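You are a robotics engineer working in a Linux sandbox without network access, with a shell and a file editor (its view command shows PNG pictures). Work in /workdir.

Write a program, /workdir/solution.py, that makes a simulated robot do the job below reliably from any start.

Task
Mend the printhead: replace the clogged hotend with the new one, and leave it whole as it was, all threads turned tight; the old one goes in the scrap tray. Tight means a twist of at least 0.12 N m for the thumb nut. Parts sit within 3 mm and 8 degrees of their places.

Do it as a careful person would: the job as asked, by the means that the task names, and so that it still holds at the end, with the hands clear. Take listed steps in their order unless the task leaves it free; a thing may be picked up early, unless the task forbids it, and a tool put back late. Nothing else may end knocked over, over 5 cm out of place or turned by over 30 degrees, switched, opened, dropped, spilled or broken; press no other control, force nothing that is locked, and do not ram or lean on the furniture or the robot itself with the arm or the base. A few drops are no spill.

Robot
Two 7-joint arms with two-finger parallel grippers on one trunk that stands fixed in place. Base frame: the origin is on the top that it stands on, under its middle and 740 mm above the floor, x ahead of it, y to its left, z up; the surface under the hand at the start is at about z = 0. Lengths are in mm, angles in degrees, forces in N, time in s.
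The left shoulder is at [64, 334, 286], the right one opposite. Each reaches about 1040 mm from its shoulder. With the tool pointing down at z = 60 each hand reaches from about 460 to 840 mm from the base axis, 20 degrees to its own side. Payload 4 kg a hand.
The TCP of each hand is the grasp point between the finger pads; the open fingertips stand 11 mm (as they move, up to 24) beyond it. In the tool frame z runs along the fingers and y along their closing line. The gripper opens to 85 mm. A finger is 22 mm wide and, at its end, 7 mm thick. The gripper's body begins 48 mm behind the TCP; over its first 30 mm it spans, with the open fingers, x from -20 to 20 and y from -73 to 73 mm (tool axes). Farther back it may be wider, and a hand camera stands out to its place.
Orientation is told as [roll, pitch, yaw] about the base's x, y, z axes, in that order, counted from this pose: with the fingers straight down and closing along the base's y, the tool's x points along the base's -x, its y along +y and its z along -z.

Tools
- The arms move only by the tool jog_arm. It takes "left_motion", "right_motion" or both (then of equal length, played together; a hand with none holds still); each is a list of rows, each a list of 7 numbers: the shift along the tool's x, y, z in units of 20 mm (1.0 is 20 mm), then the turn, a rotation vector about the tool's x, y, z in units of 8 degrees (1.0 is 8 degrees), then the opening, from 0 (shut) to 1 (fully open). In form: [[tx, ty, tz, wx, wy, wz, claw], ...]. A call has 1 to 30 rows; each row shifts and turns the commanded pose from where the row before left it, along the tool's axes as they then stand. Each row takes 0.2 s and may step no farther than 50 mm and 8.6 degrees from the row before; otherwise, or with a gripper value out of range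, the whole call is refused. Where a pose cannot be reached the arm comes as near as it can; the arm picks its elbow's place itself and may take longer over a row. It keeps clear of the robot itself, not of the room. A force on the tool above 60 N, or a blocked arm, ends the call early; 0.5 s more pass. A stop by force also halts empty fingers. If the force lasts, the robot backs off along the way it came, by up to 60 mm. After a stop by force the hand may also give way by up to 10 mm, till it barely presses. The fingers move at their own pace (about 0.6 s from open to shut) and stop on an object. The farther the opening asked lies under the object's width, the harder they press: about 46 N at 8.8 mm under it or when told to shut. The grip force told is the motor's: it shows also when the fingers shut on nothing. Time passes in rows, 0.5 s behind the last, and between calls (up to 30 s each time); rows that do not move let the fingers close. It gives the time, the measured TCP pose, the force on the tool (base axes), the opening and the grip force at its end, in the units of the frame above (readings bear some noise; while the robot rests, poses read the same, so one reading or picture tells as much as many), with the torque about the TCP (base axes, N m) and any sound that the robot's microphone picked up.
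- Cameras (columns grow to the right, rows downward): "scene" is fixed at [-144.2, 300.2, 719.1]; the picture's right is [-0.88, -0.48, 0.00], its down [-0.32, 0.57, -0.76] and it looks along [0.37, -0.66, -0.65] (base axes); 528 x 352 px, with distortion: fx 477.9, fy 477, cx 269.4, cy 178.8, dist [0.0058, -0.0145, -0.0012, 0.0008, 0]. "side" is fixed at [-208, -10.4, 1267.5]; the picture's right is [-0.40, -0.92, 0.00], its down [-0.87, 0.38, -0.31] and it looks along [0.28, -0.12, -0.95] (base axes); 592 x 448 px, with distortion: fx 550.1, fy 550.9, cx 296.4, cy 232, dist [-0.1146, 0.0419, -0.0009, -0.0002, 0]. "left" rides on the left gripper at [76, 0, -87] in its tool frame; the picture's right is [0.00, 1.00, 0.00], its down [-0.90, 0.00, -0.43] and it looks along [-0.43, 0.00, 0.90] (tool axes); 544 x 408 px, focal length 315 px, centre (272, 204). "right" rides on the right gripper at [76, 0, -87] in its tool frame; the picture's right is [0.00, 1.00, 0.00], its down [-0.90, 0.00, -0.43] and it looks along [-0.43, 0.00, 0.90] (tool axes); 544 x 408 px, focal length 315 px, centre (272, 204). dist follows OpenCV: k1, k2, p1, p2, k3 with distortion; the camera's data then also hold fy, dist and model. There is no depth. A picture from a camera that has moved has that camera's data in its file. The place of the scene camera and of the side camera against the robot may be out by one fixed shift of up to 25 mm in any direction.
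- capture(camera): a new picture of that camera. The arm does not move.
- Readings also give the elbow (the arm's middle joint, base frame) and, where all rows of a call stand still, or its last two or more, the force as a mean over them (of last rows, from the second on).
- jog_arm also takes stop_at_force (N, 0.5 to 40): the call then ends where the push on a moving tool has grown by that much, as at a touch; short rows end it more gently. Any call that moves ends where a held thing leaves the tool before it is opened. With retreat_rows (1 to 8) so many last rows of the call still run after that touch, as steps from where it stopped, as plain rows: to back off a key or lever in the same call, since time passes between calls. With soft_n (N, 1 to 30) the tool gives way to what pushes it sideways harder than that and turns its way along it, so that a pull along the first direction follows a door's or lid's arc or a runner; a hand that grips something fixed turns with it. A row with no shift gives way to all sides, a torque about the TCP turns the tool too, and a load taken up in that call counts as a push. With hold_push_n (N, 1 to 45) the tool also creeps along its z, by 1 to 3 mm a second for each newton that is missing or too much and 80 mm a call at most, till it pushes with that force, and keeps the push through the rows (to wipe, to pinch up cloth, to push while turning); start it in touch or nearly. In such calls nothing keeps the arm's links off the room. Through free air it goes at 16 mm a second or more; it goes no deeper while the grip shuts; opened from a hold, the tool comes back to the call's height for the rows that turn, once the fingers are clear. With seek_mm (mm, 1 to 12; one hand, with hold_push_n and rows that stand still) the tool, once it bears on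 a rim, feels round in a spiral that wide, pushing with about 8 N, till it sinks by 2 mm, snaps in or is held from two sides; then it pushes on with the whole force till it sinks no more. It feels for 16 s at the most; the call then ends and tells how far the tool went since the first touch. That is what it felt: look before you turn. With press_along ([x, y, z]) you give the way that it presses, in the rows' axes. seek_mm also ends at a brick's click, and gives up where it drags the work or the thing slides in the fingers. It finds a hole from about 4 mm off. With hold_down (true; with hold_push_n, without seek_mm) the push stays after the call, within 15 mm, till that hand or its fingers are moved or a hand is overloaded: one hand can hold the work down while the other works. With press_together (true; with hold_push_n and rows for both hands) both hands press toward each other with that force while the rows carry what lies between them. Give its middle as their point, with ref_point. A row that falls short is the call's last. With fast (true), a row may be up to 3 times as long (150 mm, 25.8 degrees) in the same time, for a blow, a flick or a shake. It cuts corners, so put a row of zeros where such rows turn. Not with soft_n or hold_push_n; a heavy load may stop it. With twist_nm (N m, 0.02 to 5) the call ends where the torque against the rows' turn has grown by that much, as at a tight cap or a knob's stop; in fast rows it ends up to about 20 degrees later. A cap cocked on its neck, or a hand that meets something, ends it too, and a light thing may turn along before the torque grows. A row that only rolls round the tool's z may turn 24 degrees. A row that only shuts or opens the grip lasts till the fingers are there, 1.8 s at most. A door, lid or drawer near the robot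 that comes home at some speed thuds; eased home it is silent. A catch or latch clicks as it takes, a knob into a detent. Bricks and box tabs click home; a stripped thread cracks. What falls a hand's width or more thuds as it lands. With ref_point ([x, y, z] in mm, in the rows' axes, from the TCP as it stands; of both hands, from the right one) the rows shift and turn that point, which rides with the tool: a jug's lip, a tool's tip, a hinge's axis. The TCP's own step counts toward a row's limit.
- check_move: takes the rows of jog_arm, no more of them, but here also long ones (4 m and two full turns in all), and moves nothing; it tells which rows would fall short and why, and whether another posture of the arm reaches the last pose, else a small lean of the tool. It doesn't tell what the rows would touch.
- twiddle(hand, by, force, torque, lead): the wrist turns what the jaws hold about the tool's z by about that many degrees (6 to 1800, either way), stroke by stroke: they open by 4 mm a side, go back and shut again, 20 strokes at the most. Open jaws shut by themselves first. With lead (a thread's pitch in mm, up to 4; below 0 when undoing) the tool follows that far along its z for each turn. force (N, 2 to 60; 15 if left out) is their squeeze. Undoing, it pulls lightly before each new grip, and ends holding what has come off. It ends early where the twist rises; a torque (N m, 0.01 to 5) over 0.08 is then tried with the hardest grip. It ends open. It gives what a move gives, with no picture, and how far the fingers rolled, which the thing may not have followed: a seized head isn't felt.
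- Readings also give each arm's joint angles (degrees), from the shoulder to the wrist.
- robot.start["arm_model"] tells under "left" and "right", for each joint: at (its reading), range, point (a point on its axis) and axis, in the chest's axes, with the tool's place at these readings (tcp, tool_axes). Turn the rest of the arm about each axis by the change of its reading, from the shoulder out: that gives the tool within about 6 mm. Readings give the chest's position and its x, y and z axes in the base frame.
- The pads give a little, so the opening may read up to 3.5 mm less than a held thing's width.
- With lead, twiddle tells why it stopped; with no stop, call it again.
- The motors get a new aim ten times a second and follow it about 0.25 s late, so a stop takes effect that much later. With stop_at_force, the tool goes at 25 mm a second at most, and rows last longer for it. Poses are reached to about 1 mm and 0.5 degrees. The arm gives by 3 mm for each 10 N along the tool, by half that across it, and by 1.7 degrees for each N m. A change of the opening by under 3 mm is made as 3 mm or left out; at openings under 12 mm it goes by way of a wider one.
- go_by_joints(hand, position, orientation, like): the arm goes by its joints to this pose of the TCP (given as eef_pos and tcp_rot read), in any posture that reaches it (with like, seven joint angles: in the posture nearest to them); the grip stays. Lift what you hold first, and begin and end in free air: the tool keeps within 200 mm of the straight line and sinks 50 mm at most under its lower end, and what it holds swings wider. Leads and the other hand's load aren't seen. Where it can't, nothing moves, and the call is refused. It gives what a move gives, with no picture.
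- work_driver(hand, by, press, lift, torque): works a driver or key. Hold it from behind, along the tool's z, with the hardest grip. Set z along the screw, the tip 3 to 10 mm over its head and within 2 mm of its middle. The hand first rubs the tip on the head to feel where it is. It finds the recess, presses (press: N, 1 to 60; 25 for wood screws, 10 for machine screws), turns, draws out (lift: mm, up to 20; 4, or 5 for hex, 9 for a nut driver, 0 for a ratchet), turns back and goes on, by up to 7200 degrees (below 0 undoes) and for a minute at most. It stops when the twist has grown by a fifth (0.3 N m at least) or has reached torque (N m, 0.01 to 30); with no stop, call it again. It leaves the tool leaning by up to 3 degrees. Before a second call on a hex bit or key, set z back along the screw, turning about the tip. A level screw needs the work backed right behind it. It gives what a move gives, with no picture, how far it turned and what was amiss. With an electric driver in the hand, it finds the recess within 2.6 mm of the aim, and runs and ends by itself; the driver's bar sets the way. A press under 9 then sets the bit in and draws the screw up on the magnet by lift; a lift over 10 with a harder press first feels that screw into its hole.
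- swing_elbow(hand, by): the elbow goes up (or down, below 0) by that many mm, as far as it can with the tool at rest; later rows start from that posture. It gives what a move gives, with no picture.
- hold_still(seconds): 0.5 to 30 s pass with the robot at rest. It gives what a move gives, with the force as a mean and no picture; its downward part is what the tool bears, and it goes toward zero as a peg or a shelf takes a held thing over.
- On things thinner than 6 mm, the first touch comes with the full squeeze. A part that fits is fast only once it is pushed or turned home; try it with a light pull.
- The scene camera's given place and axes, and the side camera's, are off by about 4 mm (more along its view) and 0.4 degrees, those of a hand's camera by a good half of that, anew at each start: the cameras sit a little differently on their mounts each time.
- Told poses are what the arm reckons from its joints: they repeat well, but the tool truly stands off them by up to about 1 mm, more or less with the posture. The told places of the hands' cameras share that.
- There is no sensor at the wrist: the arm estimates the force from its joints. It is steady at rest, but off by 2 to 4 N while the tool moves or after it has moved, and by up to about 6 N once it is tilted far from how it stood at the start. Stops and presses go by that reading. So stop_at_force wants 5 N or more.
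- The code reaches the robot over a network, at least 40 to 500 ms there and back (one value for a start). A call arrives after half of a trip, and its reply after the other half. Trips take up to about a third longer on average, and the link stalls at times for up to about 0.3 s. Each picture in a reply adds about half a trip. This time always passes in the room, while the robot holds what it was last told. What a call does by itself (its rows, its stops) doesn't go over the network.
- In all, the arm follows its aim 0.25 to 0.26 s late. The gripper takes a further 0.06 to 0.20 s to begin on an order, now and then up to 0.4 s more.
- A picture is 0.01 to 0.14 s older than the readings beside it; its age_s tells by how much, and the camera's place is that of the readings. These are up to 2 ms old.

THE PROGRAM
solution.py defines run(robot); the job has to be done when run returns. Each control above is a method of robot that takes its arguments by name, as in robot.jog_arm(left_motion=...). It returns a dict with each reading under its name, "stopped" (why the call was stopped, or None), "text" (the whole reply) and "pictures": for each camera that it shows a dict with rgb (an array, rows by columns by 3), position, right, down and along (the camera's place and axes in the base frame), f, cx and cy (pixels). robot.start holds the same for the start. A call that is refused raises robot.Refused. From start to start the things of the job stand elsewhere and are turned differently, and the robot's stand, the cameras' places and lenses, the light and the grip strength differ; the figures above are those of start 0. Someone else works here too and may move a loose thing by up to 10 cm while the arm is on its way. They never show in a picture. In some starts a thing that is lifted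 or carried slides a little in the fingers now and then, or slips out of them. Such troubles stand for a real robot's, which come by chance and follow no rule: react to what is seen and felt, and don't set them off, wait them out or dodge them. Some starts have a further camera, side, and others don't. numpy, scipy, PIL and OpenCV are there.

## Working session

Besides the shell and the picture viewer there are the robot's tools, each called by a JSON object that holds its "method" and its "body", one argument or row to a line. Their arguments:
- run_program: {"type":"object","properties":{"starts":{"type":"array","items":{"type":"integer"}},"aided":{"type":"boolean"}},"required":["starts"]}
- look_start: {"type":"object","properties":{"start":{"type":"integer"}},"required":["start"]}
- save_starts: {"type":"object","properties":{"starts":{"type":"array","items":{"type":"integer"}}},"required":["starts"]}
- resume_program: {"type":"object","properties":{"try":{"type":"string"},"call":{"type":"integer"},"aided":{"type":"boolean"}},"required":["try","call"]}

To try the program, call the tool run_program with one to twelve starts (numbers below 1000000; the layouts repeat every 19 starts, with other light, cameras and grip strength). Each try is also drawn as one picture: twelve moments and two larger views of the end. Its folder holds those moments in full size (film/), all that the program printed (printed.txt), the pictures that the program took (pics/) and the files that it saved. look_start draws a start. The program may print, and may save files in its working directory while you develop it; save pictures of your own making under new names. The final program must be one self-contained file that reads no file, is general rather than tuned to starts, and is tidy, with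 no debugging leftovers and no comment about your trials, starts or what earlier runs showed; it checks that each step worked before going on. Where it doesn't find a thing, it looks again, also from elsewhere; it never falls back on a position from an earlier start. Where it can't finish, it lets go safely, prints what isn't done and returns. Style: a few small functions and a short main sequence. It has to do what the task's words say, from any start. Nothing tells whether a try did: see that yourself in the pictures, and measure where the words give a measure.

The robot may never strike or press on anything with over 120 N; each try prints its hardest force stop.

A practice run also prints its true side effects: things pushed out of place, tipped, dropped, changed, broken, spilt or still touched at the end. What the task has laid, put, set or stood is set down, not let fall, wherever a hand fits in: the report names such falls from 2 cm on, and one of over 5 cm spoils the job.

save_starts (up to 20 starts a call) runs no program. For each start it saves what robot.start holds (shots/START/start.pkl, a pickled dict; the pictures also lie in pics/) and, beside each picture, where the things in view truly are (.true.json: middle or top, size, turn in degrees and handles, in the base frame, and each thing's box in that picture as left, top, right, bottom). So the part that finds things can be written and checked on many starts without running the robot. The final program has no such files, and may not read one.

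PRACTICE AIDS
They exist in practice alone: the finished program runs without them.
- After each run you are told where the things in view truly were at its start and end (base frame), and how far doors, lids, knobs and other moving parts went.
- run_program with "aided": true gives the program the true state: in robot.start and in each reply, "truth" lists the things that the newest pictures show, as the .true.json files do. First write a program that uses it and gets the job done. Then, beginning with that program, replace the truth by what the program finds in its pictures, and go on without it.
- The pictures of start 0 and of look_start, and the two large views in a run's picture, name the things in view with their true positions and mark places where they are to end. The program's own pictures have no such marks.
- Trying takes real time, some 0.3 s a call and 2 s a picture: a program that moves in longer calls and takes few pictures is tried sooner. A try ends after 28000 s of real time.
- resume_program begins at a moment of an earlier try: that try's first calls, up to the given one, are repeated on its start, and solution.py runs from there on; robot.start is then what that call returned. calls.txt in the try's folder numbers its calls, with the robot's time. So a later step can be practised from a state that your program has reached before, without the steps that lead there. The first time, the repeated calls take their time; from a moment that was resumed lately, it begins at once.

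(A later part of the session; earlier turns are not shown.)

{"method": "run_program", "body": {
  "starts": [39,41,42,43,44,45,46,47,50,51,53,55],
  "aided": true
}}

```text
start 39: the program ran to its end; ended at 957 s after 657 calls; force stops 0; side effects: none; picture: runs/014_start39/film.png
truly, at the start (base frame, mm): new hotend middle [80.0, -166.0, 7.0], turned -160.0 degrees; hotend clamp middle [120.0, -50.0, 52.0], turned -90.0 degrees; fan cover middle [120.0, -50.0, 61.0], turned -90.0 degrees; thumb nut middle [120.0, -16.0, 72.0], turned -90.0 degrees; thumb nut middle [120.0, -84.0, 72.0], turned -90.0 degrees; clogged hotend middle [108.0, -50.0, 43.0], turned -90.0 degrees; scrap top [186.0, -219.0, 4.0], turned -96.0 degrees; leaflet middle [364.0, -152.0, 133.0], turned -93.0 degrees; tape measure middle [470.0, 250.0, 33.0], turned 82.0 degrees
truly, at the end (base frame, mm): new hotend middle [108.0, -50.0, 43.0], turned -90.0 degrees; hotend clamp middle [121.0, -50.0, 53.0], turned 90.0 degrees; fan cover middle [120.0, -51.0, 61.0], turned -91.0 degrees; thumb nut middle [120.0, -16.0, 73.0], turned -11.0 degrees; thumb nut middle [120.0, -84.0, 72.0], turned -10.0 degrees; clogged hotend middle [187.0, -219.0, 11.0], turned 174.0 degrees; scrap top [186.0, -220.0, 4.0], turned -96.0 degrees; tape measure middle [470.0, 250.0, 33.0], turned 82.0 degrees
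trying again: the left arm did not arrive (it fell short)
trying again: the hotend clamp is not in the fingers

start 41: the program ran to its end; ended at 1068 s after 676 calls; force stops 0; side effects: none; picture: runs/014_start41/film.png
truly, at the start (base frame, mm): new hotend middle [39.0, -120.0, 7.0], turned 112.0 degrees; fan cover middle [170.0, -100.0, 61.0], turned -90.0 degrees; thumb nut middle [170.0, -66.0, 72.0], turned -90.0 degrees; thumb nut middle [170.0, -134.0, 72.0], turned -90.0 degrees; clogged hotend middle [158.0, -100.0, 43.0], turned -90.0 degrees; scrap top [178.0, -251.0, 4.0], turned -174.0 degrees; leaflet middle [397.0, -92.0, 133.0], turned -92.0 degrees; tape measure middle [520.0, 200.0, 33.0], turned 82.0 degrees; scrap tray middle [178.0, -251.0, 11.0], turned -174.0 degrees
truly, at the end (base frame, mm): new hotend middle [158.0, -100.0, 43.0], turned -90.0 degrees; fan cover middle [171.0, -101.0, 61.0], turned -90.0 degrees; thumb nut middle [170.0, -66.0, 73.0], turned -68.0 degrees; thumb nut middle [170.0, -134.0, 72.0], turned 27.0 degrees; clogged hotend middle [177.0, -251.0, 11.0], turned -129.0 degrees; scrap top [178.0, -252.0, 4.0], turned -174.0 degrees; black plug middle [170.0, 411.0, 6.0], turned -90.0 degrees; parts rest middle [160.0, 29.0, 6.0], turned -74.0 degrees
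trying again: the hotend clamp is not in the fingers

start 42: the program ran to its end; ended at 1418 s after 991 calls; force stops 0; side effects: none; picture: runs/014_start42/film.png
truly, at the start (base frame, mm): new hotend middle [241.0, -589.0, 7.0], turned -69.0 degrees; hotend clamp middle [170.0, -300.0, 52.0], turned -90.0 degrees; fan cover middle [170.0, -300.0, 61.0], turned -90.0 degrees; thumb nut middle [170.0, -266.0, 72.0], turned -90.0 degrees; thumb nut middle [170.0, -334.0, 72.0], turned -90.0 degrees; clogged hotend middle [158.0, -300.0, 43.0], turned -90.0 degrees; scrap top [298.0, -430.0, 4.0], turned 4.0 degrees; tape measure middle [520.0, 0.0, 33.0], turned 82.0 degrees; scrap tray middle [298.0, -430.0, 11.0], turned 4.0 degrees; leaflet middle [503.0, -329.0, 133.0], turned -89.0 degrees
truly, at the end (base frame, mm): new hotend middle [158.0, -300.0, 43.0], turned -90.0 degrees; hotend clamp middle [170.0, -300.0, 52.0], turned -90.0 degrees; fan cover middle [171.0, -299.0, 61.0], turned -90.0 degrees; thumb nut middle [170.0, -266.0, 73.0], turned -7.0 degrees; thumb nut middle [170.0, -334.0, 72.0], turned -117.0 degrees; clogged hotend middle [299.0, -430.0, 11.0], turned 49.0 degrees; scrap top [298.0, -430.0, 4.0], turned 4.0 degrees; black plug middle [170.0, 211.0, 6.0], turned -90.0 degrees; black plug middle [170.0, 259.0, 6.0], turned -90.0 degrees; black lead middle [49.0, 235.0, 3.0]
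trying again: the left thumb nut is not in the fingers

start 43: the program ran to its end; ended at 1110 s after 623 calls; force stops 0; side effects: none; picture: runs/014_start43/film.png
truly, at the start (base frame, mm): new hotend middle [56.0, -130.0, 7.0], turned -94.0 degrees; fan cover middle [170.0, -100.0, 61.0], turned -90.0 degrees; thumb nut middle [170.0, -66.0, 72.0], turned -90.0 degrees; thumb nut middle [170.0, -134.0, 72.0], turned -90.0 degrees; clogged hotend middle [158.0, -100.0, 43.0], turned -90.0 degrees; scrap top [195.0, -277.0, 4.0], turned -109.0 degrees; leaflet middle [446.0, -200.0, 133.0], turned -97.0 degrees; scrap tray middle [195.0, -277.0, 11.0], turned -109.0 degrees; tape measure middle [520.0, 200.0, 33.0], turned 82.0 degrees
truly, at the end (base frame, mm): new hotend middle [158.0, -100.0, 43.0], turned -90.0 degrees; fan cover middle [171.0, -101.0, 61.0], turned 90.0 degrees; thumb nut middle [170.0, -66.0, 73.0], turned 142.0 degrees; thumb nut middle [170.0, -134.0, 72.0], turned -10.0 degrees; clogged hotend middle [195.0, -278.0, 11.0], turned 161.0 degrees; scrap top [195.0, -277.0, 4.0], turned -109.0 degrees; parts rest middle [249.0, 103.0, 6.0], turned -101.0 degrees
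trying again: the fan cover is not in the fingers

start 44: the program ran to its end; ended at 1085 s after 662 calls; force stops 0; side effects: none; picture: runs/014_start44/film.png
truly, at the start (base frame, mm): new hotend middle [105.0, -215.0, 7.0], turned -136.0 degrees; fan cover middle [170.0, -100.0, 61.0], turned -90.0 degrees; thumb nut middle [170.0, -66.0, 72.0], turned -90.0 degrees; thumb nut middle [170.0, -134.0, 72.0], turned -90.0 degrees; clogged hotend middle [158.0, -100.0, 43.0], turned -90.0 degrees; scrap top [219.0, -249.0, 4.0], turned -115.0 degrees; leaflet middle [450.0, -194.0, 133.0], turned -85.0 degrees; parts rest middle [263.0, 103.0, 6.0], turned -107.0 degrees; scrap tray middle [219.0, -249.0, 11.0], turned -115.0 degrees; tape measure middle [520.0, 200.0, 33.0], turned 82.0 degrees
truly, at the end (base frame, mm): new hotend middle [158.0, -99.0, 43.0], turned -90.0 degrees; fan cover middle [171.0, -101.0, 61.0], turned 90.0 degrees; thumb nut middle [170.0, -66.0, 73.0], turned 133.0 degrees; thumb nut middle [170.0, -134.0, 72.0], turned -15.0 degrees; clogged hotend middle [221.0, -248.0, 11.0], turned 155.0 degrees; scrap top [219.0, -249.0, 4.0], turned -115.0 degrees; parts rest middle [263.0, 103.0, 6.0], turned -107.0 degrees; black plug middle [170.0, 411.0, 6.0], turned -90.0 degrees; tape measure middle [520.0, 200.0, 33.0], turned 82.0 degrees
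trying again: the left arm did not arrive (stopped in row 2 (left hand): the held thing left the tool; the commanded pose is now the measured one)
trying again: the left arm did not arrive (it fell short)

start 45: the program ran to its end; ended at 1636 s after 1023 calls; force stops 0; side effects: none; picture: runs/014_start45/film.png
truly, at the start (base frame, mm): new hotend middle [66.0, -590.0, 7.0], turned 110.0 degrees; fan cover middle [170.0, -300.0, 61.0], turned -90.0 degrees; thumb nut middle [170.0, -266.0, 72.0], turned -90.0 degrees; thumb nut middle [170.0, -334.0, 72.0], turned -90.0 degrees; clogged hotend middle [158.0, -300.0, 43.0], turned -90.0 degrees; scrap top [220.0, -494.0, 4.0], turned 82.0 degrees; leaflet middle [465.0, -355.0, 133.0], turned -75.0 degrees; tape measure middle [520.0, 0.0, 33.0], turned 82.0 degrees; scrap tray middle [220.0, -494.0, 11.0], turned 82.0 degrees
truly, at the end (base frame, mm): new hotend middle [158.0, -301.0, 43.0], turned -90.0 degrees; hotend clamp middle [171.0, -301.0, 52.0], turned -90.0 degrees; fan cover middle [170.0, -299.0, 61.0], turned 90.0 degrees; thumb nut middle [170.0, -266.0, 73.0], turned 43.0 degrees; thumb nut middle [170.0, -334.0, 72.0], turned -114.0 degrees; clogged hotend middle [223.0, -476.0, 11.0], turned -8.0 degrees; scrap top [220.0, -494.0, 4.0], turned 82.0 degrees; black plug middle [170.0, 211.0, 6.0], turned -90.0 degrees; black plug middle [170.0, 259.0, 6.0], turned -90.0 degrees; scrap tray middle [220.0, -494.0, 11.0], turned 82.0 degrees; black lead middle [49.0, 235.0, 3.0]
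trying again: the fan cover is not in the fingers
trying again: the new hotend is not in the fingers

start 46: the program ran to its end; ended at 1097 s after 641 calls; force stops 0; side effects: none; picture: runs/014_start46/film.png
truly, at the start (base frame, mm): new hotend middle [105.0, -229.0, 7.0], turned 66.0 degrees; fan cover middle [170.0, -100.0, 61.0], turned -90.0 degrees; thumb nut middle [170.0, -66.0, 72.0], turned -90.0 degrees; thumb nut middle [170.0, -134.0, 72.0], turned -90.0 degrees; clogged hotend middle [158.0, -100.0, 43.0], turned -90.0 degrees; scrap top [224.0, -346.0, 4.0], turned -111.0 degrees; leaflet middle [418.0, -86.0, 133.0], turned -89.0 degrees; tape measure middle [520.0, 200.0, 33.0], turned 82.0 degrees; scrap tray middle [224.0, -346.0, 11.0], turned -111.0 degrees
truly, at the end (base frame, mm): new hotend middle [159.0, -100.0, 43.0], turned -90.0 degrees; fan cover middle [171.0, -101.0, 61.0], turned -90.0 degrees; thumb nut middle [170.0, -66.0, 73.0], turned -62.0 degrees; thumb nut middle [170.0, -134.0, 72.0], turned -17.0 degrees; clogged hotend middle [224.0, -346.0, 11.0], turned -66.0 degrees; scrap top [224.0, -346.0, 4.0], turned -111.0 degrees; parts rest middle [156.0, 65.0, 6.0], turned -79.0 degrees; black plug middle [170.0, 411.0, 6.0], turned -90.0 degrees; tape measure middle [520.0, 200.0, 33.0], turned 82.0 degrees
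trying again: the left arm did not arrive (it fell short)

start 47: the program ran to its end; ended at 949 s after 555 calls; force stops 0; side effects: none; picture: runs/014_start47/film.png
truly, at the start (base frame, mm): new hotend middle [14.0, -178.0, 7.0], turned 10.0 degrees; fan cover middle [170.0, -50.0, 61.0], turned -90.0 degrees; thumb nut middle [170.0, -16.0, 72.0], turned -90.0 degrees; thumb nut middle [170.0, -84.0, 72.0], turned -90.0 degrees; clogged hotend middle [158.0, -50.0, 43.0], turned -90.0 degrees; scrap top [189.0, -259.0, 4.0], turned -63.0 degrees; leaflet middle [499.0, -33.0, 133.0], turned -96.0 degrees; tape measure middle [520.0, 250.0, 33.0], turned 82.0 degrees; parts rest middle [223.0, 56.0, 6.0], turned -91.0 degrees
truly, at the end (base frame, mm): new hotend middle [158.0, -50.0, 43.0], turned -91.0 degrees; fan cover middle [170.0, -51.0, 61.0], turned -91.0 degrees; thumb nut middle [170.0, -16.0, 72.0], turned 172.0 degrees; thumb nut middle [170.0, -84.0, 72.0], turned 80.0 degrees; clogged hotend middle [189.0, -259.0, 11.0], turned -153.0 degrees; scrap top [189.0, -259.0, 4.0], turned -63.0 degrees; parts rest middle [223.0, 56.0, 6.0], turned -91.0 degrees

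start 50: the program ran to its end; ended at 1377 s after 979 calls; force stops 0; side effects: none; picture: runs/014_start50/film.png
truly, at the start (base frame, mm): new hotend middle [141.0, -564.0, 7.0], turned 17.0 degrees; fan cover middle [170.0, -300.0, 61.0], turned -90.0 degrees; thumb nut middle [170.0, -266.0, 72.0], turned -90.0 degrees; thumb nut middle [170.0, -334.0, 72.0], turned -90.0 degrees; clogged hotend middle [158.0, -300.0, 43.0], turned -90.0 degrees; scrap top [266.0, -465.0, 4.0], turned -47.0 degrees; tape measure middle [520.0, 0.0, 33.0], turned 82.0 degrees; leaflet middle [485.0, -326.0, 133.0], turned -88.0 degrees; scrap tray middle [266.0, -465.0, 11.0], turned -47.0 degrees
truly, at the end (base frame, mm): new hotend middle [158.0, -300.0, 43.0], turned -90.0 degrees; hotend clamp middle [170.0, -300.0, 52.0], turned -90.0 degrees; fan cover middle [171.0, -300.0, 61.0], turned -90.0 degrees; thumb nut middle [170.0, -266.0, 73.0], turned 45.0 degrees; thumb nut middle [170.0, -334.0, 72.0], turned -115.0 degrees; clogged hotend middle [266.0, -465.0, 11.0], turned -2.0 degrees; scrap top [266.0, -465.0, 4.0], turned -47.0 degrees; black plug middle [170.0, 211.0, 6.0], turned -90.0 degrees; black plug middle [170.0, 259.0, 6.0], turned -90.0 degrees; black lead middle [49.0, 235.0, 3.0]
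trying again: the left arm did not arrive (it fell short)

start 51: the program ran to its end; ended at 1011 s after 633 calls; force stops 0; side effects: none; picture: runs/014_start51/film.png
truly, at the start (base frame, mm): new hotend middle [163.0, -208.0, 7.0], turned 162.0 degrees; fan cover middle [170.0, -100.0, 61.0], turned -90.0 degrees; thumb nut middle [170.0, -66.0, 72.0], turned -90.0 degrees; thumb nut middle [170.0, -134.0, 72.0], turned -90.0 degrees; clogged hotend middle [158.0, -100.0, 43.0], turned -90.0 degrees; scrap top [286.0, -298.0, 4.0], turned -98.0 degrees; leaflet middle [485.0, -207.0, 133.0], turned -97.0 degrees; tape measure middle [520.0, 200.0, 33.0], turned 82.0 degrees; scrap tray middle [286.0, -298.0, 11.0], turned -98.0 degrees; parts rest middle [251.0, 139.0, 6.0], turned -122.0 degrees
truly, at the end (base frame, mm): new hotend middle [159.0, -100.0, 43.0], turned -90.0 degrees; fan cover middle [170.0, -100.0, 61.0], turned -89.0 degrees; thumb nut middle [170.0, -66.0, 73.0], turned -148.0 degrees; thumb nut middle [170.0, -134.0, 72.0], turned -17.0 degrees; clogged hotend middle [286.0, -298.0, 11.0], turned 172.0 degrees; scrap top [286.0, -298.0, 4.0], turned -98.0 degrees; parts rest middle [251.0, 139.0, 6.0], turned -122.0 degrees
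trying again: the left thumb nut is not in the fingers

start 53: the program ran to its end; ended at 455 s after 451 calls; force stops 0; side effects: ph clamp is still touched; picture: runs/014_start53/film.png
truly, at the start (base frame, mm): new hotend middle [-2.0, -231.0, 7.0], turned 163.0 degrees; hotend clamp middle [120.0, -50.0, 52.0], turned -90.0 degrees; fan cover middle [120.0, -50.0, 61.0], turned -90.0 degrees; thumb nut middle [120.0, -16.0, 72.0], turned -90.0 degrees; thumb nut middle [120.0, -84.0, 72.0], turned -90.0 degrees; clogged hotend middle [108.0, -50.0, 43.0], turned -90.0 degrees; scrap top [176.0, -289.0, 4.0], turned -79.0 degrees; leaflet middle [373.0, -25.0, 133.0], turned -98.0 degrees
truly, at the end (base frame, mm): new hotend middle [-2.0, -231.0, 7.0], turned 163.0 degrees; hotend clamp middle [120.0, -50.0, 103.0], turned -90.0 degrees; fan cover middle [-100.0, -136.0, 6.0], turned -90.0 degrees; thumb nut middle [152.0, 71.0, 6.0], turned -78.0 degrees; thumb nut middle [208.0, 70.0, 6.0], turned 172.0 degrees; clogged hotend middle [108.0, -50.0, 43.0], turned -90.0 degrees; scrap top [176.0, -289.0, 4.0], turned -79.0 degrees; parts rest middle [122.0, 154.0, 6.0], turned -54.0 degrees; leaflet middle [373.0, -25.0, 133.0], turned -98.0 degrees; scrap tray middle [176.0, -289.0, 11.0], turned -79.0 degrees; tape measure middle [470.0, 250.0, 33.0], turned 82.0 degrees
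trying again: no place suits this hold on the hotend clamp
trying again: no place suits this hold on the hotend clamp
trying again: no place suits this hold on the hotend clamp
trying again: no place suits this hold on the hotend clamp
trying again: no place suits this hold on the hotend clamp
trying again: no place suits this hold on the hotend clamp
trying again: no place suits this hold on the hotend clamp
trying again: no place suits this hold on the hotend clamp
trying again: no place suits this hold on the hotend clamp
trying again: no place suits this hold on the hotend clamp
not done: the hotend clamp could not be brought to its place

start 55: the program ran to its end; ended at 1524 s after 1078 calls; force stops 0; side effects: none; picture: runs/014_start55/film.png
truly, at the start (base frame, mm): new hotend middle [3.0, -434.0, 7.0], turned 171.0 degrees; fan cover middle [170.0, -300.0, 61.0], turned -90.0 degrees; thumb nut middle [170.0, -266.0, 72.0], turned -90.0 degrees; thumb nut middle [170.0, -334.0, 72.0], turned -90.0 degrees; clogged hotend middle [158.0, -300.0, 43.0], turned -90.0 degrees; scrap top [216.0, -538.0, 4.0], turned -105.0 degrees; leaflet middle [436.0, -354.0, 133.0], turned -90.0 degrees; tape measure middle [520.0, 0.0, 33.0], turned 82.0 degrees; scrap tray middle [216.0, -538.0, 11.0], turned -105.0 degrees
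truly, at the end (base frame, mm): new hotend middle [158.0, -300.0, 43.0], turned -90.0 degrees; hotend clamp middle [171.0, -300.0, 53.0], turned -91.0 degrees; fan cover middle [171.0, -300.0, 61.0], turned -90.0 degrees; thumb nut middle [170.0, -266.0, 73.0], turned 66.0 degrees; thumb nut middle [170.0, -334.0, 72.0], turned -135.0 degrees; clogged hotend middle [215.0, -539.0, 11.0], turned -150.0 degrees; scrap top [216.0, -538.0, 4.0], turned -105.0 degrees; black plug middle [170.0, 211.0, 6.0], turned -90.0 degrees; black plug middle [170.0, 259.0, 6.0], turned -90.0 degrees; scrap tray middle [216.0, -538.0, 11.0], turned -105.0 degrees; black lead middle [49.0, 235.0, 3.0]
```

```bash
cd /workdir && for s in 39 41 42 43 44 45 46 50 51; do echo "=== $s"; grep -n -m3 -B5 '!!' runs/014_start$s/log.txt | grep -v chk | sed 's/ q \[[^]]*\]//' | cut -c1-330; done | head -120
```

```text
=== 39
329- 429.6      jog l 1  [184.7, -230.8, 125.3] [0.1, -0.2, 84.1] g 28.8 0.1 F [-1.6, -0.3, 0.3] T 0.18  
330- 429.6    pic 22 new[80, -166, 7]/-160/0 clamp[-99, -137, 3]/-90/0 cover[264, 128, 6]/-90/0 nut[128, 72, 6]/-83/0 nut[184, 72, 6]/82/0 clo[187, -219, 11]/174/0 tray[186, -220, 11]/-96/0
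331- 429.6 > bring new hotend seat_places {'fitted': True}
332- 429.6 > pick new hotend (0.0 0.0 29.4 y0.0 t0) (0.0 0.0 29.4 y0.0 t0) 
333- 431.4      jog l 4  [137.5, -208.7, 125.6] [0.1, -0.2, 95.7] g 28.8 0.0 F [1.5, 1.0, -0.5] T 0.11  
334: 431.4 < pick !! the left arm did not arrive (it fell short) | new[80, -166, 7]/-160/0 clamp[-99, -137, 3]/-90/0 cover[264, 128, 6]/-90/0 nut[128, 72, 6]/-83/0 nut[184, 72, 6]/82/0 clo[187, -219, 11]/174/0 tray[186, -220, 11]/-96/0
--
371- 475.4      jog l 1  [-99.0, -137.9, 124.2] [-0.2, -0.2, 90.4] g 41.6 0.1 F [-0.3, 0.1, -0.3] T 0.09  
372- 479.7      jog l 18 {'stop_at_force': 8} [-99.0, -137.6, 35.6] [-0.2, -0.3, 90.4] g 41.6 0.1 F [-1.0, 0.1, 0.9] T 0.11  
373- 481.6      jog l 6 {'stop_at_force': 7} [-98.7, -137.6, 24.1] [-0.2, -0.2, 90.4] g 41.6 0.1 F [-1.1, -0.3, -1.7] T 0.09  
374- 482.8      jog l 1  [-98.7, -137.5, 24.2] [-0.2, -0.2, 90.4] g 30.0 41.9 F [-1.1, -0.4, -1.6] T 0.11  
375- 484.1      jog l 21 {'stop_at_force': 9} [-98.1, -137.8, 43.5] [-0.2, -0.2, 90.4] g 0.0 29.8 F [-0.8, 0.7, -0.7] T 0.0 stopped in row 5 (left hand): the held thing left the tool; the commanded pose is now the measured one 
376: 484.1 < pick !! the hotend clamp is not in the fingers | new[108, -51, 43]/-90/0 clamp[-98, -136, 3]/-89/0 cover[264, 128, 6]/-90/0 nut[128, 72, 6]/-83/0 nut[184, 72, 6]/82/0 clo[187, -219, 11]/174/0 tray[186, -220, 11]/-96/0
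=== 41
367- 511.0    pic 26 new[157, -100, 43]/-90/0 clamp[176, 119, 3]/-90/0 cover[304, 196, 6]/-90/0 nut[252, 116, 6]/173/0 nut[77, -92, 6]/172/0 clo[177, -251, 11]/-129/0 tray[178, -252, 11]/-174/0
368- 512.3      jog l 1  [176.1, 116.5, 124.3] [0.2, -8.0, 90.3] g 41.6 0.0 F [-1.7, -1.7, 1.8] T -0.02  
369- 516.6      jog l 18 {'stop_at_force': 8} [175.5, 116.1, 37.4] [0.3, -8.1, 90.3] g 41.6 0.0 F [1.0, -1.8, 0.6] T 0.42  
370- 518.8      jog l 6 {'stop_at_force': 7} [175.7, 115.7, 27.6] [0.2, -8.0, 90.3] g 41.6 0.1 F [-1.2, -0.3, 1.0] T 0.13 stopped in row 6 (left hand): the force on the tool changed by as much as was asked; the commanded pose now li 
371- 520.2      jog l 1  [175.7, 115.7, 27.5] [0.2, -8.0, 90.3] g 0.0 37.2 F [-1.2, -0.3, 0.9] T 0.12  
372: 520.2 < pick !! the hotend clamp is not in the fingers | new[157, -100, 43]/-90/0 clamp[220, 153, 3]/-93/0 cover[304, 196, 6]/-90/0 nut[252, 116, 6]/173/0 nut[77, -92, 6]/172/0 clo[177, -251, 11]/-129/0 tray[178, -252, 11]/-174/0
=== 42
675- 820.1    pic 35 new[158, -300, 43]/-90/0 clamp[170, -300, 53]/-90/0 cover[171, -299, 61]/-90/0 nut[320, -281, 6]/-7/0 nut[328, -224, 6]/-32/0 clo[299, -430, 11]/49/0 tray[298, -430, 11]/4/0
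676- 820.9      jog l 1  [320.2, -280.8, 125.3] [0.3, 0.0, -179.9] g 27.6 0.0 F [1.2, -1.9, 0.0] T -0.18  
677- 825.1      jog l 18 {'stop_at_force': 8} [320.9, -281.4, 38.3] [0.3, 0.0, -179.9] g 27.6 0.1 F [0.8, -1.2, 1.5] T 0.02  
678- 826.8      jog l 6 {'stop_at_force': 7} [320.6, -281.3, 25.8] [0.3, 0.0, -179.9] g 27.6 0.0 F [2.4, -1.5, 1.9] T 0.01  
679- 828.0      jog l 1  [320.7, -281.2, 26.9] [0.3, 0.0, -179.9] g 0.0 35.8 F [2.8, -0.4, 1.3] T -0.04  
680: 828.0 < pick !! the left thumb nut is not in the fingers | new[158, -300, 43]/-90/0 clamp[170, -300, 53]/-90/0 cover[171, -299, 61]/-90/0 nut[315, -341, 6]/-5/0 nut[328, -224, 6]/-32/0 clo[299, -430, 11]/49/0 tray[298, -430, 11]/4/0
=== 43
389- 612.4    pic 29 new[158, -100, 43]/-90/0 clamp[170, -100, 53]/-90/0 cover[100, 83, 6]/-90/0 nut[169, 24, 6]/82/0 nut[225, 20, 6]/82/0 clo[195, -278, 11]/161/0 tray[195, -277, 11]/-109/0
390- 614.1      jog l 1  [99.9, 80.6, 124.4] [0.0, -8.0, 89.9] g 58.1 0.1 F [-1.4, -1.6, -0.5] T -0.07  
391- 618.6      jog l 18 {'stop_at_force': 8} [99.8, 80.2, 36.9] [0.0, -8.1, 89.9] g 58.1 0.0 F [-0.8, -0.7, 0.4] T 0.11  
392- 620.7      jog l 6 {'stop_at_force': 7} [100.3, 80.0, 25.3] [0.0, -8.0, 89.9] g 58.1 0.1 F [-1.5, -0.8, 1.0] T 0.01  
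393- 622.4      jog l 1  [100.4, 79.9, 25.3] [0.0, -8.0, 90.3] g 0.0 34.4 F [0.1, -2.2, 1.6] T 0.01  
394: 622.4 < pick !! the fan cover is not in the fingers | new[158, -100, 43]/-90/0 clamp[170, -100, 53]/-90/0 cover[141, 157, 6]/-89/0 nut[169, 24, 6]/82/0 nut[225, 20, 6]/82/0 clo[195, -278, 11]/161/0 tray[195, -277, 11]/-109/0
=== 44
277- 414.4      jog l 6  [104.3, 84.0, 125.0] [-0.2, -8.0, 90.2] g 46.0 52.3 F [-1.1, 0.4, -1.2] T -0.08  
278- 415.4      jog l 1  [104.4, 83.6, 124.8] [-0.1, -8.2, 90.2] g 46.0 52.5 F [-1.3, 0.2, -1.4] T -0.08  
279- 415.4    pic 15 new[105, -215, 7]/-136/0 cover[105, 87, 107]/-90/0 nut[168, 23, 6]/83/0 nut[224, 24, 6]/83/0 clo[158, -100, 43]/-90/0 tray[219, -249, 11]/-115/0
280- 415.4    in hand off [-0.3 -0.3 -0.3]
281- 417.2      jog l 2  [103.8, 85.9, 125.8] [0.3, -7.9, 89.6] g 25.2 2.7 F [-0.6, 0.3, 0.6] T -0.06 stopped in row 2 (left hand): the held thing left the tool; the commanded pose is now the measured one {'heard': 'thud'}
282: 417.2 < put !! the left arm did not arrive (stopped in row 2 (left hand): the held thing left the tool; the commanded pose is now the measured one) | new[105, -215, 7]/-136/0 cover[103, 85, 7]/-90/1 nut[168, 23, 6]/83/0 nut[224, 24, 6]/83/0 clo[158, -100, 43]/-90/0 tray[219, -249, 11]/-115/0
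--
358- 526.2      jog l 1  [214.1, -259.8, 125.1] [0.1, 0.2, 65.0] g 28.8 0.1 F [0.1, 0.5, 0.3] T -0.09  
359- 526.2    pic 25 new[105, -215, 7]/-136/0 cover[104, 89, 6]/-90/0 nut[168, 23, 6]/83/0 nut[224, 24, 6]/83/0 clo[221, -248, 11]/155/0 tray[219, -249, 11]/-115/0
360- 526.2 > bring new hotend seat_places {'fitted': True}
361- 526.2 > pick new hotend (-5.2 0.0 31.3 y0.0 t15) (-5.2 0.0 31.3 y0.0 t15) 
362- 529.2      jog l 9  [158.2, -242.1, 124.6] [-4.8, 5.8, 100.5] g 28.8 0.1 F [-1.0, -0.1, 0.9] T 0.02  
363: 529.2 < pick !! the left arm did not arrive (it fell short) | new[105, -215, 7]/-136/0 cover[104, 89, 6]/-90/0 nut[168, 23, 6]/83/0 nut[224, 24, 6]/83/0 clo[221, -248, 11]/155/0 tray[219, -249, 11]/-115/0
=== 45
500- 652.2      jog l 1  [170.8, -293.3, 125.2] [0.1, 21.9, 91.1] g 58.4 0.1 F [-2.4, 0.5, -0.6] T 0.3  
501- 654.4      jog l 7 {'stop_at_force': 8} [171.0, -293.1, 93.0] [0.1, 21.9, 91.0] g 58.4 0.0 F [-1.5, -0.2, 0.2] T 0.41  
502- 656.3      jog l 6 {'stop_at_force': 7} [171.2, -293.3, 81.2] [0.1, 21.9, 91.0] g 58.4 0.0 F [-1.5, -0.3, 1.3] T 0.66  
503- 658.1      jog l 1  [170.6, -293.8, 81.6] [0.1, 22.0, 91.0] g 46.5 48.8 F [-2.2, 0.4, 0.6] T 0.54  
504- 659.5      jog l 9 {'stop_at_force': 9} [171.3, -294.0, 102.4] [0.0, 22.1, 91.0] g 31.1 2.4 F [-1.6, -0.7, -0.1] T 0.21 stopped in row 5 (left hand): the held thing left the tool; the commanded pose is now the measured one 
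505: 659.5 < pick !! the fan cover is not in the fingers | new[66, -590, 7]/110/0 clamp[171, -300, 53]/-90/0 cover[171, -300, 61]/-90/0 nut[148, -97, 6]/-7/0 nut[303, -121, 6]/-30/0 clo[158, -300, 43]/-90/0 tray[220, -494, 11]/82/0
--
595- 793.5    pic 25 new[66, -590, 7]/110/0 cover[231, -51, 6]/-90/0 nut[148, -97, 6]/-7/0 nut[303, -121, 6]/-30/0 clo[223, -476, 11]/-8/0 tray[220, -494, 11]/82/0
596- 794.8      jog r 1  [51.5, -594.7, 125.3] [-0.1, 7.9, -160.0] g 28.7 0.0 F [1.5, 2.1, -0.8] T -0.01  
597- 799.0      jog r 17 {'stop_at_force': 8} [51.7, -594.7, 42.7] [-0.2, 7.9, -160.0] g 28.7 0.1 F [2.8, 0.4, 0.9] T 0.1  
598- 800.9      jog r 6 {'stop_at_force': 7} [51.5, -595.4, 30.8] [-0.1, 7.9, -160.0] g 28.7 0.1 F [2.2, 1.0, 1.2] T 0.19  
599- 802.2      jog r 1  [51.5, -595.4, 30.9] [-0.1, 7.9, -160.0] g 0.0 38.9 F [2.2, 1.0, 1.0] T 0.18  
600: 802.2 < pick !! the new hotend is not in the fingers | new[92, -533, 7]/111/0 cover[231, -51, 6]/-90/0 nut[148, -97, 6]/-7/0 nut[303, -121, 6]/-30/0 clo[223, -476, 11]/-8/0 tray[220, -494, 11]/82/0
=== 46
347- 530.3      jog l 1  [88.2, -220.9, 32.8] [0.0, 21.9, 155.8] g 22.0 39.6 F [-0.6, -1.3, 1.3] T 0.09  
348- 534.9      jog l 19 {'stop_at_force': 9} [87.5, -219.6, 126.5] [0.0, 21.9, 155.8] g 22.0 39.5 F [-0.6, -0.3, -0.9] T 0.1  
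349- 536.0      jog l 1 {'stop_at_force': 8} [87.4, -219.7, 126.8] [0.0, 21.9, 155.8] g 22.0 39.9 F [-0.5, -0.8, -0.7] T 0.09  
350- 536.0 > put seat_places  
351- 538.0      jog l 21  [88.6, -218.7, 126.1] [-0.7, 21.7, 154.0] g 22.0 39.5 F [-0.7, -0.9, -1.4] T 0.09  
352: 538.0 < put !! the left arm did not arrive (it fell short) | new[105, -226, 101]/64/1 clamp[263, 88, 3]/-90/0 cover[300, 192, 6]/-90/0 nut[268, 19, 6]/172/0 nut[276, -217, 6]/82/0 clo[224, -346, 11]/-66/0 tray[224, -346, 11]/-111/0
=== 50
1078-1268.7      jog l 1  [176.5, -328.6, 93.9] [-0.3, -8.1, -139.3] g 18.1 40.9 F [-1.3, 1.5, -0.9] T 0.24  
1079-1270.1      jog l 1  [178.6, -329.8, 94.4] [0.2, -8.0, -139.4] g 27.6 0.0 F [2.8, 1.4, -1.5] T -0.03  
1080-1270.1 < felt_twist 0.27 | nut[170, -266, 73]/172/0 nut[170, -334, 72]/-54/0
1081-1270.9      jog l 1  [178.6, -329.7, 94.3] [0.2, -8.0, -139.4] g 27.6 0.1 F [2.8, 1.6, -1.5] T -0.02  
1082-1271.7      jog l 1  [178.2, -328.7, 124.3] [0.2, -8.0, -139.3] g 27.6 0.0 F [1.7, 1.1, -1.7] T 0.02  
1083:1271.7 < run_down !! the left arm did not arrive (it fell short) | new[158, -300, 43]/-90/0 clamp[170, -300, 53]/-89/0 cover[171, -300, 61]/-90/0 nut[170, -266, 73]/172/0 nut[170, -334, 72]/-54/0 clo[266, -465, 11]/-2/0 tray[266, -465, 11]/-47/0
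=== 51
413- 568.4    pic 32 new[159, -100, 43]/-90/0 clamp[171, -100, 53]/-90/0 cover[170, -100, 61]/-90/0 nut[169, 24, 6]/83/0 nut[224, 25, 6]/82/0 clo[286, -298, 11]/172/0 tray[286, -298, 11]/-98/0
414- 569.7      jog l 1  [168.9, 24.4, 125.0] [-0.2, 0.3, 179.9] g 27.5 0.1 F [-1.2, -0.3, 0.8] T 0.05  
415- 574.0      jog l 18 {'stop_at_force': 8} [169.0, 24.5, 38.8] [-0.2, 0.3, 179.8] g 27.5 0.0 F [-2.3, 0.5, 2.1] T 0.26  
416- 576.0      jog l 6 {'stop_at_force': 7} [168.9, 24.5, 27.2] [-0.2, 0.3, 179.9] g 27.5 0.1 F [-0.3, 1.1, 1.5] T 0.15  
417- 577.1      jog l 1  [168.9, 24.7, 27.1] [-0.2, 0.3, 179.9] g 0.0 38.4 F [-0.3, 1.2, 1.5] T 0.16  
418: 577.1 < pick !! the left thumb nut is not in the fingers | new[159, -100, 43]/-90/0 clamp[171, -100, 53]/-90/0 cover[170, -100, 61]/-90/0 nut[189, 89, 6]/86/0 nut[224, 25, 6]/82/0 clo[286, -298, 11]/172/0 tray[286, -298, 11]/-98/0
```

```bash
cd /workdir && awk '/bring hotend clamp/{f=1} f{print; n++} n>42{exit}' runs/014_start53/log.txt | cut -c1-200; sed -n 1072,1083p runs/014_start50/log.txt | cut -c1-200; sed -n 329,334p runs/014_start39/log.txt | cut -c1-200;  sed -n 346,352p runs/014_start46/log.txt | cut -c1-200
```

```text
 386.8 > bring hotend clamp free_places 
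 386.8     chk (row 1: the arm would meet the robot's body; short by 71.0 mm and 2.0 degrees; another pos
 386.8     chk (row 5: the arm would meet the robot's body; short by 93.0 mm and 14.0 degrees; another po
 386.8     chk (row 1: the arm would meet the robot's body; short by 72.0 mm and 22.0 degrees; another po
 386.8     chk (row 4: the arm would meet the robot's body; short by 6.0 mm and 1.0 degrees; another post
 386.8     chk (row 1: the arm would meet the robot's body; short by 54.0 mm and 3.0 degrees; another pos
 386.8     chk (row 5: the arm would meet the robot's body; short by 84.0 mm and 12.0 degrees; another po
 386.8     chk (row 1: the arm would meet the robot's body; short by 60.0 mm and 19.0 degrees; another po
 386.8     chk (row 4: the arm would meet the robot's body; short by 11.0 mm and 1.0 degrees; another pos
 386.8     chk (row 1: the arm would meet the robot's body; short by 48.0 mm and 16.0 degrees; another po
 386.8     chk (row 4: the arm would meet the robot's body; short by 12.0 mm and 2.0 degrees; another pos
 386.8     chk (row 1: the arm would meet the robot's body; short by 60.0 mm and 19.0 degrees; another po
 386.8     chk (row 4: the arm would meet the robot's body; short by 12.0 mm and 2.0 degrees; another pos
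 386.8     chk (row 1: the arm would meet the robot's body; short by 58.0 mm and 37.0 degrees; another po
 386.8     chk (row 6: the arm would meet the robot's body; short by 105.0 mm and 16.0 degrees; another p
 386.8     chk (row 1: the arm would meet the robot's body; short by 58.0 mm and 18.0 degrees; another po
 386.8     chk (row 4: the arm would meet the robot's body; short by 6.0 mm and 1.0 degrees; another post
 397.8      jog l 29  [250.2, 230.3, 390.2] [0.1, 0.3, 180.0] g 85.0 0.1 F [2.1, -1.6, 0.8] T 0.04 q [8, -14, -13, 102, -3, 90, -21]  
 403.1      go_ r 0 {'hand': 'right'} [60.0, -579.6, 330.1] [0.2, 0.1, 89.7] g 85.0 0.1 F [-0.5, 0.7, 0.5] T 0.07 q [-86, -8, 2, 109, 0, 78, 0]  
 403.1 > pick hotend clamp (0.0 0.0 24.6 y0.0 t0) (0.0 0.0 24.6 y0.0 t0) 
 410.2      jog r 30  [117.7, -49.7, 125.5] [0.3, -0.2, -89.8] g 42.1 0.0 F [-0.2, 0.9, 0.7] T 0.12 q [-55, -26, -113, 129, -35, 45, 55]  
 411.1      jog r 1  [118.0, -49.8, 125.8] [0.3, 0.0, -89.9] g 42.1 0.0 F [-0.6, 0.9, 0.3] T 0.11 q [-55, -26, -113, 129, -35, 45, 55]  
 411.1    pic 17 new[-2, -231, 7]/163/0 clamp[120, -50, 53]/-90/0 cover[-100, -136, 6]/-90/0 nut[152, 71, 6]/-78/0 nut[208, 70, 6]/172/0 clo[108, -50, 43]/-90/0 tray[176, -289, 11]/-79/0
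 412.2      jog r 1  [120.2, -49.6, 124.7] [0.3, 0.0, -89.9] g 42.1 0.0 F [-0.2, -0.2, 1.0] T 0.1 q [-55, -26, -113, 129, -35, 44, 56]  
 414.4      jog r 8 {'stop_at_force': 8} [120.4, -50.3, 86.1] [0.3, -0.1, -89.9] g 42.1 0.0 F [-0.2, -0.8, 0.0] T 0.13 q [-62, -31, -121, 132, -44, 39, 64]  
 416.3      jog r 6 {'stop_at_force': 7} [120.6, -50.0, 74.3] [0.3, -0.1, -89.9] g 42.1 0.0 F [-1.1, 0.9, 0.1] T 0.03 q [-65, -32, -123, 133, -47, 37, 67]  
 417.6      jog r 1  [120.1, -49.1, 74.7] [0.1, 0.2, -90.0] g 30.0 44.5 F [-0.1, 0.3, 0.2] T -0.03 q [-65, -32, -124, 133, -47, 37, 67]  
 420.4      jog r 11 {'stop_at_force': 9} [120.1, -49.5, 125.2] [0.1, 0.2, -89.9] g 30.0 44.8 F [-1.1, 0.1, 0.2] T -0.06 q [-55, -27, -113, 129, -35, 45, 56]  
 421.3      jog r 1 {'stop_at_force': 8} [120.3, -49.6, 124.9] [0.2, 0.2, -90.0] g 30.0 44.5 F [-1.5, -0.1, 0.3] T -0.06 q [-55, -27, -113, 129, -35, 45, 56]  
 421.3 > put free_places  
 421.3     chk (row 2: the arm would meet the robot's body; short by 78.0 mm and 0.0 degrees; another pos
 421.3     chk (row 12: the arm would meet the robot's body; short by 102.0 mm and 12.0 degrees; another 
 421.3     chk (row 1: the arm would meet the robot's body; short by 30.0 mm and 10.0 degrees; another po
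 421.3     chk (row 12: the arm would meet the robot's body; short by 67.0 mm and 8.0 degrees; another po
 421.3     chk (row 2: the arm would meet the robot's body; short by 95.0 mm and 27.0 degrees; another po
 421.3     chk (row 11: the arm would meet the robot's body; short by 47.0 mm and 6.0 degrees; another po
 421.3     chk (row 2: the arm would meet the other arm; short by 43.0 mm and 0.0 degrees; another postur
 421.3     chk (row 11: the arm would meet the other arm; short by 60.0 mm and 7.0 degrees; another postu
 421.3     chk (row 2: the arm would meet the other arm; short by 47.0 mm and 18.0 degrees; another postu
 421.3     chk (row 11: the arm would meet the other arm; short by 60.0 mm and 7.0 degrees; another postu
 421.3     chk (row 2: the arm would meet the other arm; short by 38.0 mm and 15.0 degrees; another postu
 421.3     chk (row 11: the arm would meet the other arm; short by 60.0 mm and 7.0 degrees; another postu
 421.3     chk (row 2: the arm would meet the other arm; short by 166.0 mm and 0.0 degrees; another postu
1261.1 > felt_twist right thumb nut  
1262.5      jog l 1  [177.5, -335.7, 94.1] [0.5, -7.8, 164.8] g 27.6 0.1 F [1.2, 1.8, -1.1] T 0.04 q [71, 67, -19, 34, 10, 83, -66]  
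1265.4      jog l 12  [177.6, -328.8, 94.2] [0.1, -7.8, -127.3] g 27.6 0.1 F [2.5, 1.7, -1.6] T -0.02 q [74, 56, -5, 55, -1, 62, -129]  
1266.4      jog l 1  [175.2, -327.4, 93.8] [-0.3, -7.8, -127.4] g 18.1 40.4 F [-0.4, 5.6, -0.4] T 0.04 q [74, 56, -5, 55, -1, 63, -129]  
1267.2      jog l 1  [175.6, -327.7, 93.8] [-0.3, -7.8, -131.6] g 18.1 40.7 F [-1.3, 3.1, -1.2] T 0.15 q [74, 57, -6, 54, 0, 64, -125]  
1268.0      jog l 1  [176.1, -328.3, 93.9] [-0.3, -7.7, -135.6] g 18.1 40.6 F [-2.6, 2.8, 1.2] T 0.03 q [73, 57, -7, 53, 0, 65, -122]  
1268.7      jog l 1  [176.5, -328.6, 93.9] [-0.3, -8.1, -139.3] g 18.1 40.9 F [-1.3, 1.5, -0.9] T 0.24 q [73, 58, -8, 53, 0, 65, -118]  
1270.1      jog l 1  [178.6, -329.8, 94.4] [0.2, -8.0, -139.4] g 27.6 0.0 F [2.8, 1.4, -1.5] T -0.03 q [73, 57, -8, 53, 0, 65, -118]  
1270.1 < felt_twist 0.27 | nut[170, -266, 73]/172/0 nut[170, -334, 72]/-54/0
1270.9      jog l 1  [178.6, -329.7, 94.3] [0.2, -8.0, -139.4] g 27.6 0.1 F [2.8, 1.6, -1.5] T -0.02 q [73, 57, -8, 53, 0, 65, -118]  
1271.7      jog l 1  [178.2, -328.7, 124.3] [0.2, -8.0, -139.3] g 27.6 0.0 F [1.7, 1.1, -1.7] T 0.02 q [73, 56, -8, 51, 0, 68, -118]  
1271.7 < run_down !! the left arm did not arrive (it fell short) | new[158, -300, 43]/-90/0 clamp[170, -300, 53]/-89/0 cover[171, -300, 61]/-90/0 nut[170, -266, 73]/172/0 nut[170, -334, 72]/-54/0 clo[
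 429.6      jog l 1  [184.7, -230.8, 125.3] [0.1, -0.2, 84.1] g 28.8 0.1 F [-1.6, -0.3, 0.3] T 0.18 q [57, 52, -43, 71, 35, 69, -5]  
 429.6    pic 22 new[80, -166, 7]/-160/0 clamp[-99, -137, 3]/-90/0 cover[264, 128, 6]/-90/0 nut[128, 72, 6]/-83/0 nut[184, 72, 6]/82/0 clo[187, -219, 11]/174/0 tray[186, -220, 11]/-96/0
 429.6 > bring new hotend seat_places {'fitted': True}
 429.6 > pick new hotend (0.0 0.0 29.4 y0.0 t0) (0.0 0.0 29.4 y0.0 t0) 
 431.4      jog l 4  [137.5, -208.7, 125.6] [0.1, -0.2, 95.7] g 28.8 0.0 F [1.5, 1.0, -0.5] T 0.11 q [60, 48, -41, 79, 33, 64, -21]  
 431.4 < pick !! the left arm did not arrive (it fell short) | new[80, -166, 7]/-160/0 clamp[-99, -137, 3]/-90/0 cover[264, 128, 6]/-90/0 nut[128, 72, 6]/-83/0 nut[184, 72, 6]/82/0 clo[187, -219, 11]/
 528.8      jog l 6 {'stop_at_force': 7} [88.3, -220.9, 32.6] [0.0, 21.9, 156.3] g 28.8 0.2 F [-0.9, -0.6, 1.3] T 0.1 q [86, 50, -20, 92, 54, 47, -116]  
 530.3      jog l 1  [88.2, -220.9, 32.8] [0.0, 21.9, 155.8] g 22.0 39.6 F [-0.6, -1.3, 1.3] T 0.09 q [86, 50, -20, 92, 54, 47, -116]  
 534.9      jog l 19 {'stop_at_force': 9} [87.5, -219.6, 126.5] [0.0, 21.9, 155.8] g 22.0 39.5 F [-0.6, -0.3, -0.9] T 0.1 q [83, 41, -24, 89, 46, 56, -106]  
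 536.0      jog l 1 {'stop_at_force': 8} [87.4, -219.7, 126.8] [0.0, 21.9, 155.8] g 22.0 39.9 F [-0.5, -0.8, -0.7] T 0.09 q [83, 41, -24, 89, 46, 56, -106]  
 536.0 > put seat_places  
 538.0      jog l 21  [88.6, -218.7, 126.1] [-0.7, 21.7, 154.0] g 22.0 39.5 F [-0.7, -0.9, -1.4] T 0.09 q [83, 41, -25, 89, 47, 56, -104]  
 538.0 < put !! the left arm did not arrive (it fell short) | new[105, -226, 101]/64/1 clamp[263, 88, 3]/-90/0 cover[300, 192, 6]/-90/0 nut[268, 19, 6]/172/0 nut[276, -217, 6]/82/0 clo[224, -346, 11]/
```

```bash
cd /workdir && for s in 39 41 42 43 44 45 46 47 50 51 55; do echo -n "$s: "; grep -h "< felt_twist" runs/014_start$s/log.txt | awk '{printf "%.2f ", $4}'; echo -n " | hand: "; grep -h "in hand off" runs/014_start$s/log.txt | sed 's/.*off //' | awk '{gsub(/[][]/,""); if ($1*$1+$3*$3>1.5) printf "(%s %s %s) ", $1,$2,$3}'; echo -n " | seek "; grep -c seek_mm runs/014_start$s/log.txt; done; grep -h "heard" runs/014_start*/log.txt | grep -o "{'heard.*" | sort | uniq -c
```

```text
39: 0.00 0.15 0.00 0.23 0.18  | hand: (0.6 0.2 -1.3) (-0.3 0.1 1.3)  | seek 0
41: 0.00 0.00 0.31 0.00 0.19 0.30  | hand: (1.5 0.5 -0.2) (1.1 0.3 0.9)  | seek 0
42: 0.00 0.22 0.24 0.27  | hand:  | seek 0
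43: 0.10 0.17 0.26 0.23  | hand: (1.2 -0.7 1.2) (0.8 -1.2 1.)  | seek 0
44: 0.00 0.16 0.14 0.22  | hand: (-2. 0.4 0.8) (1.7 0.4 6.6)  | seek 1
45: 0.00 0.17 0.15 0.23  | hand: (0.8 0.5 3.8) (0.3 0.3 3.8) (-0.2 0.9 -1.3) (1. -0.3 0.9)  | seek 1
46: 0.00 0.19 0.15 0.18  | hand: (1.7 0.2 0.) (-1.8 0.3 0.7) (0.1 0. 4.8) (-1. 0.4 -0.9)  | seek 1
47: 0.35 0.22 0.37  | hand: (1.3 -0.2 -0.3) (-0.4 0.2 7.) (0.2 -0. 1.6) (-0.6 0.1 2.7) (1. 0.6 0.9) (0.1 0.5 -1.3)  | seek 0
50: 0.27 0.11 0.18 0.21 0.28  | hand: (-2.6 0.8 6.9) (4.2 -1.4 5.9) (-0.8 0.4 1.)  | seek 0
51: 0.03 0.19 0.14 0.09 0.12  | hand: (0.7 0.6 1.4) (-1.4 0.1 -0.6) (-0.1 -0.2 2.3)  | seek 1
55: 0.03 0.00 0.12 0.22 0.27  | hand: (1. 0. 0.9) (-1.9 -0. 4.4) (1.2 0.7 0.7) (0.4 -0. 3.7) (0.6 0.4 1.1) (-0.6 0.3 1.5)  | seek 0
      1 {'heard': 'thud'}
```

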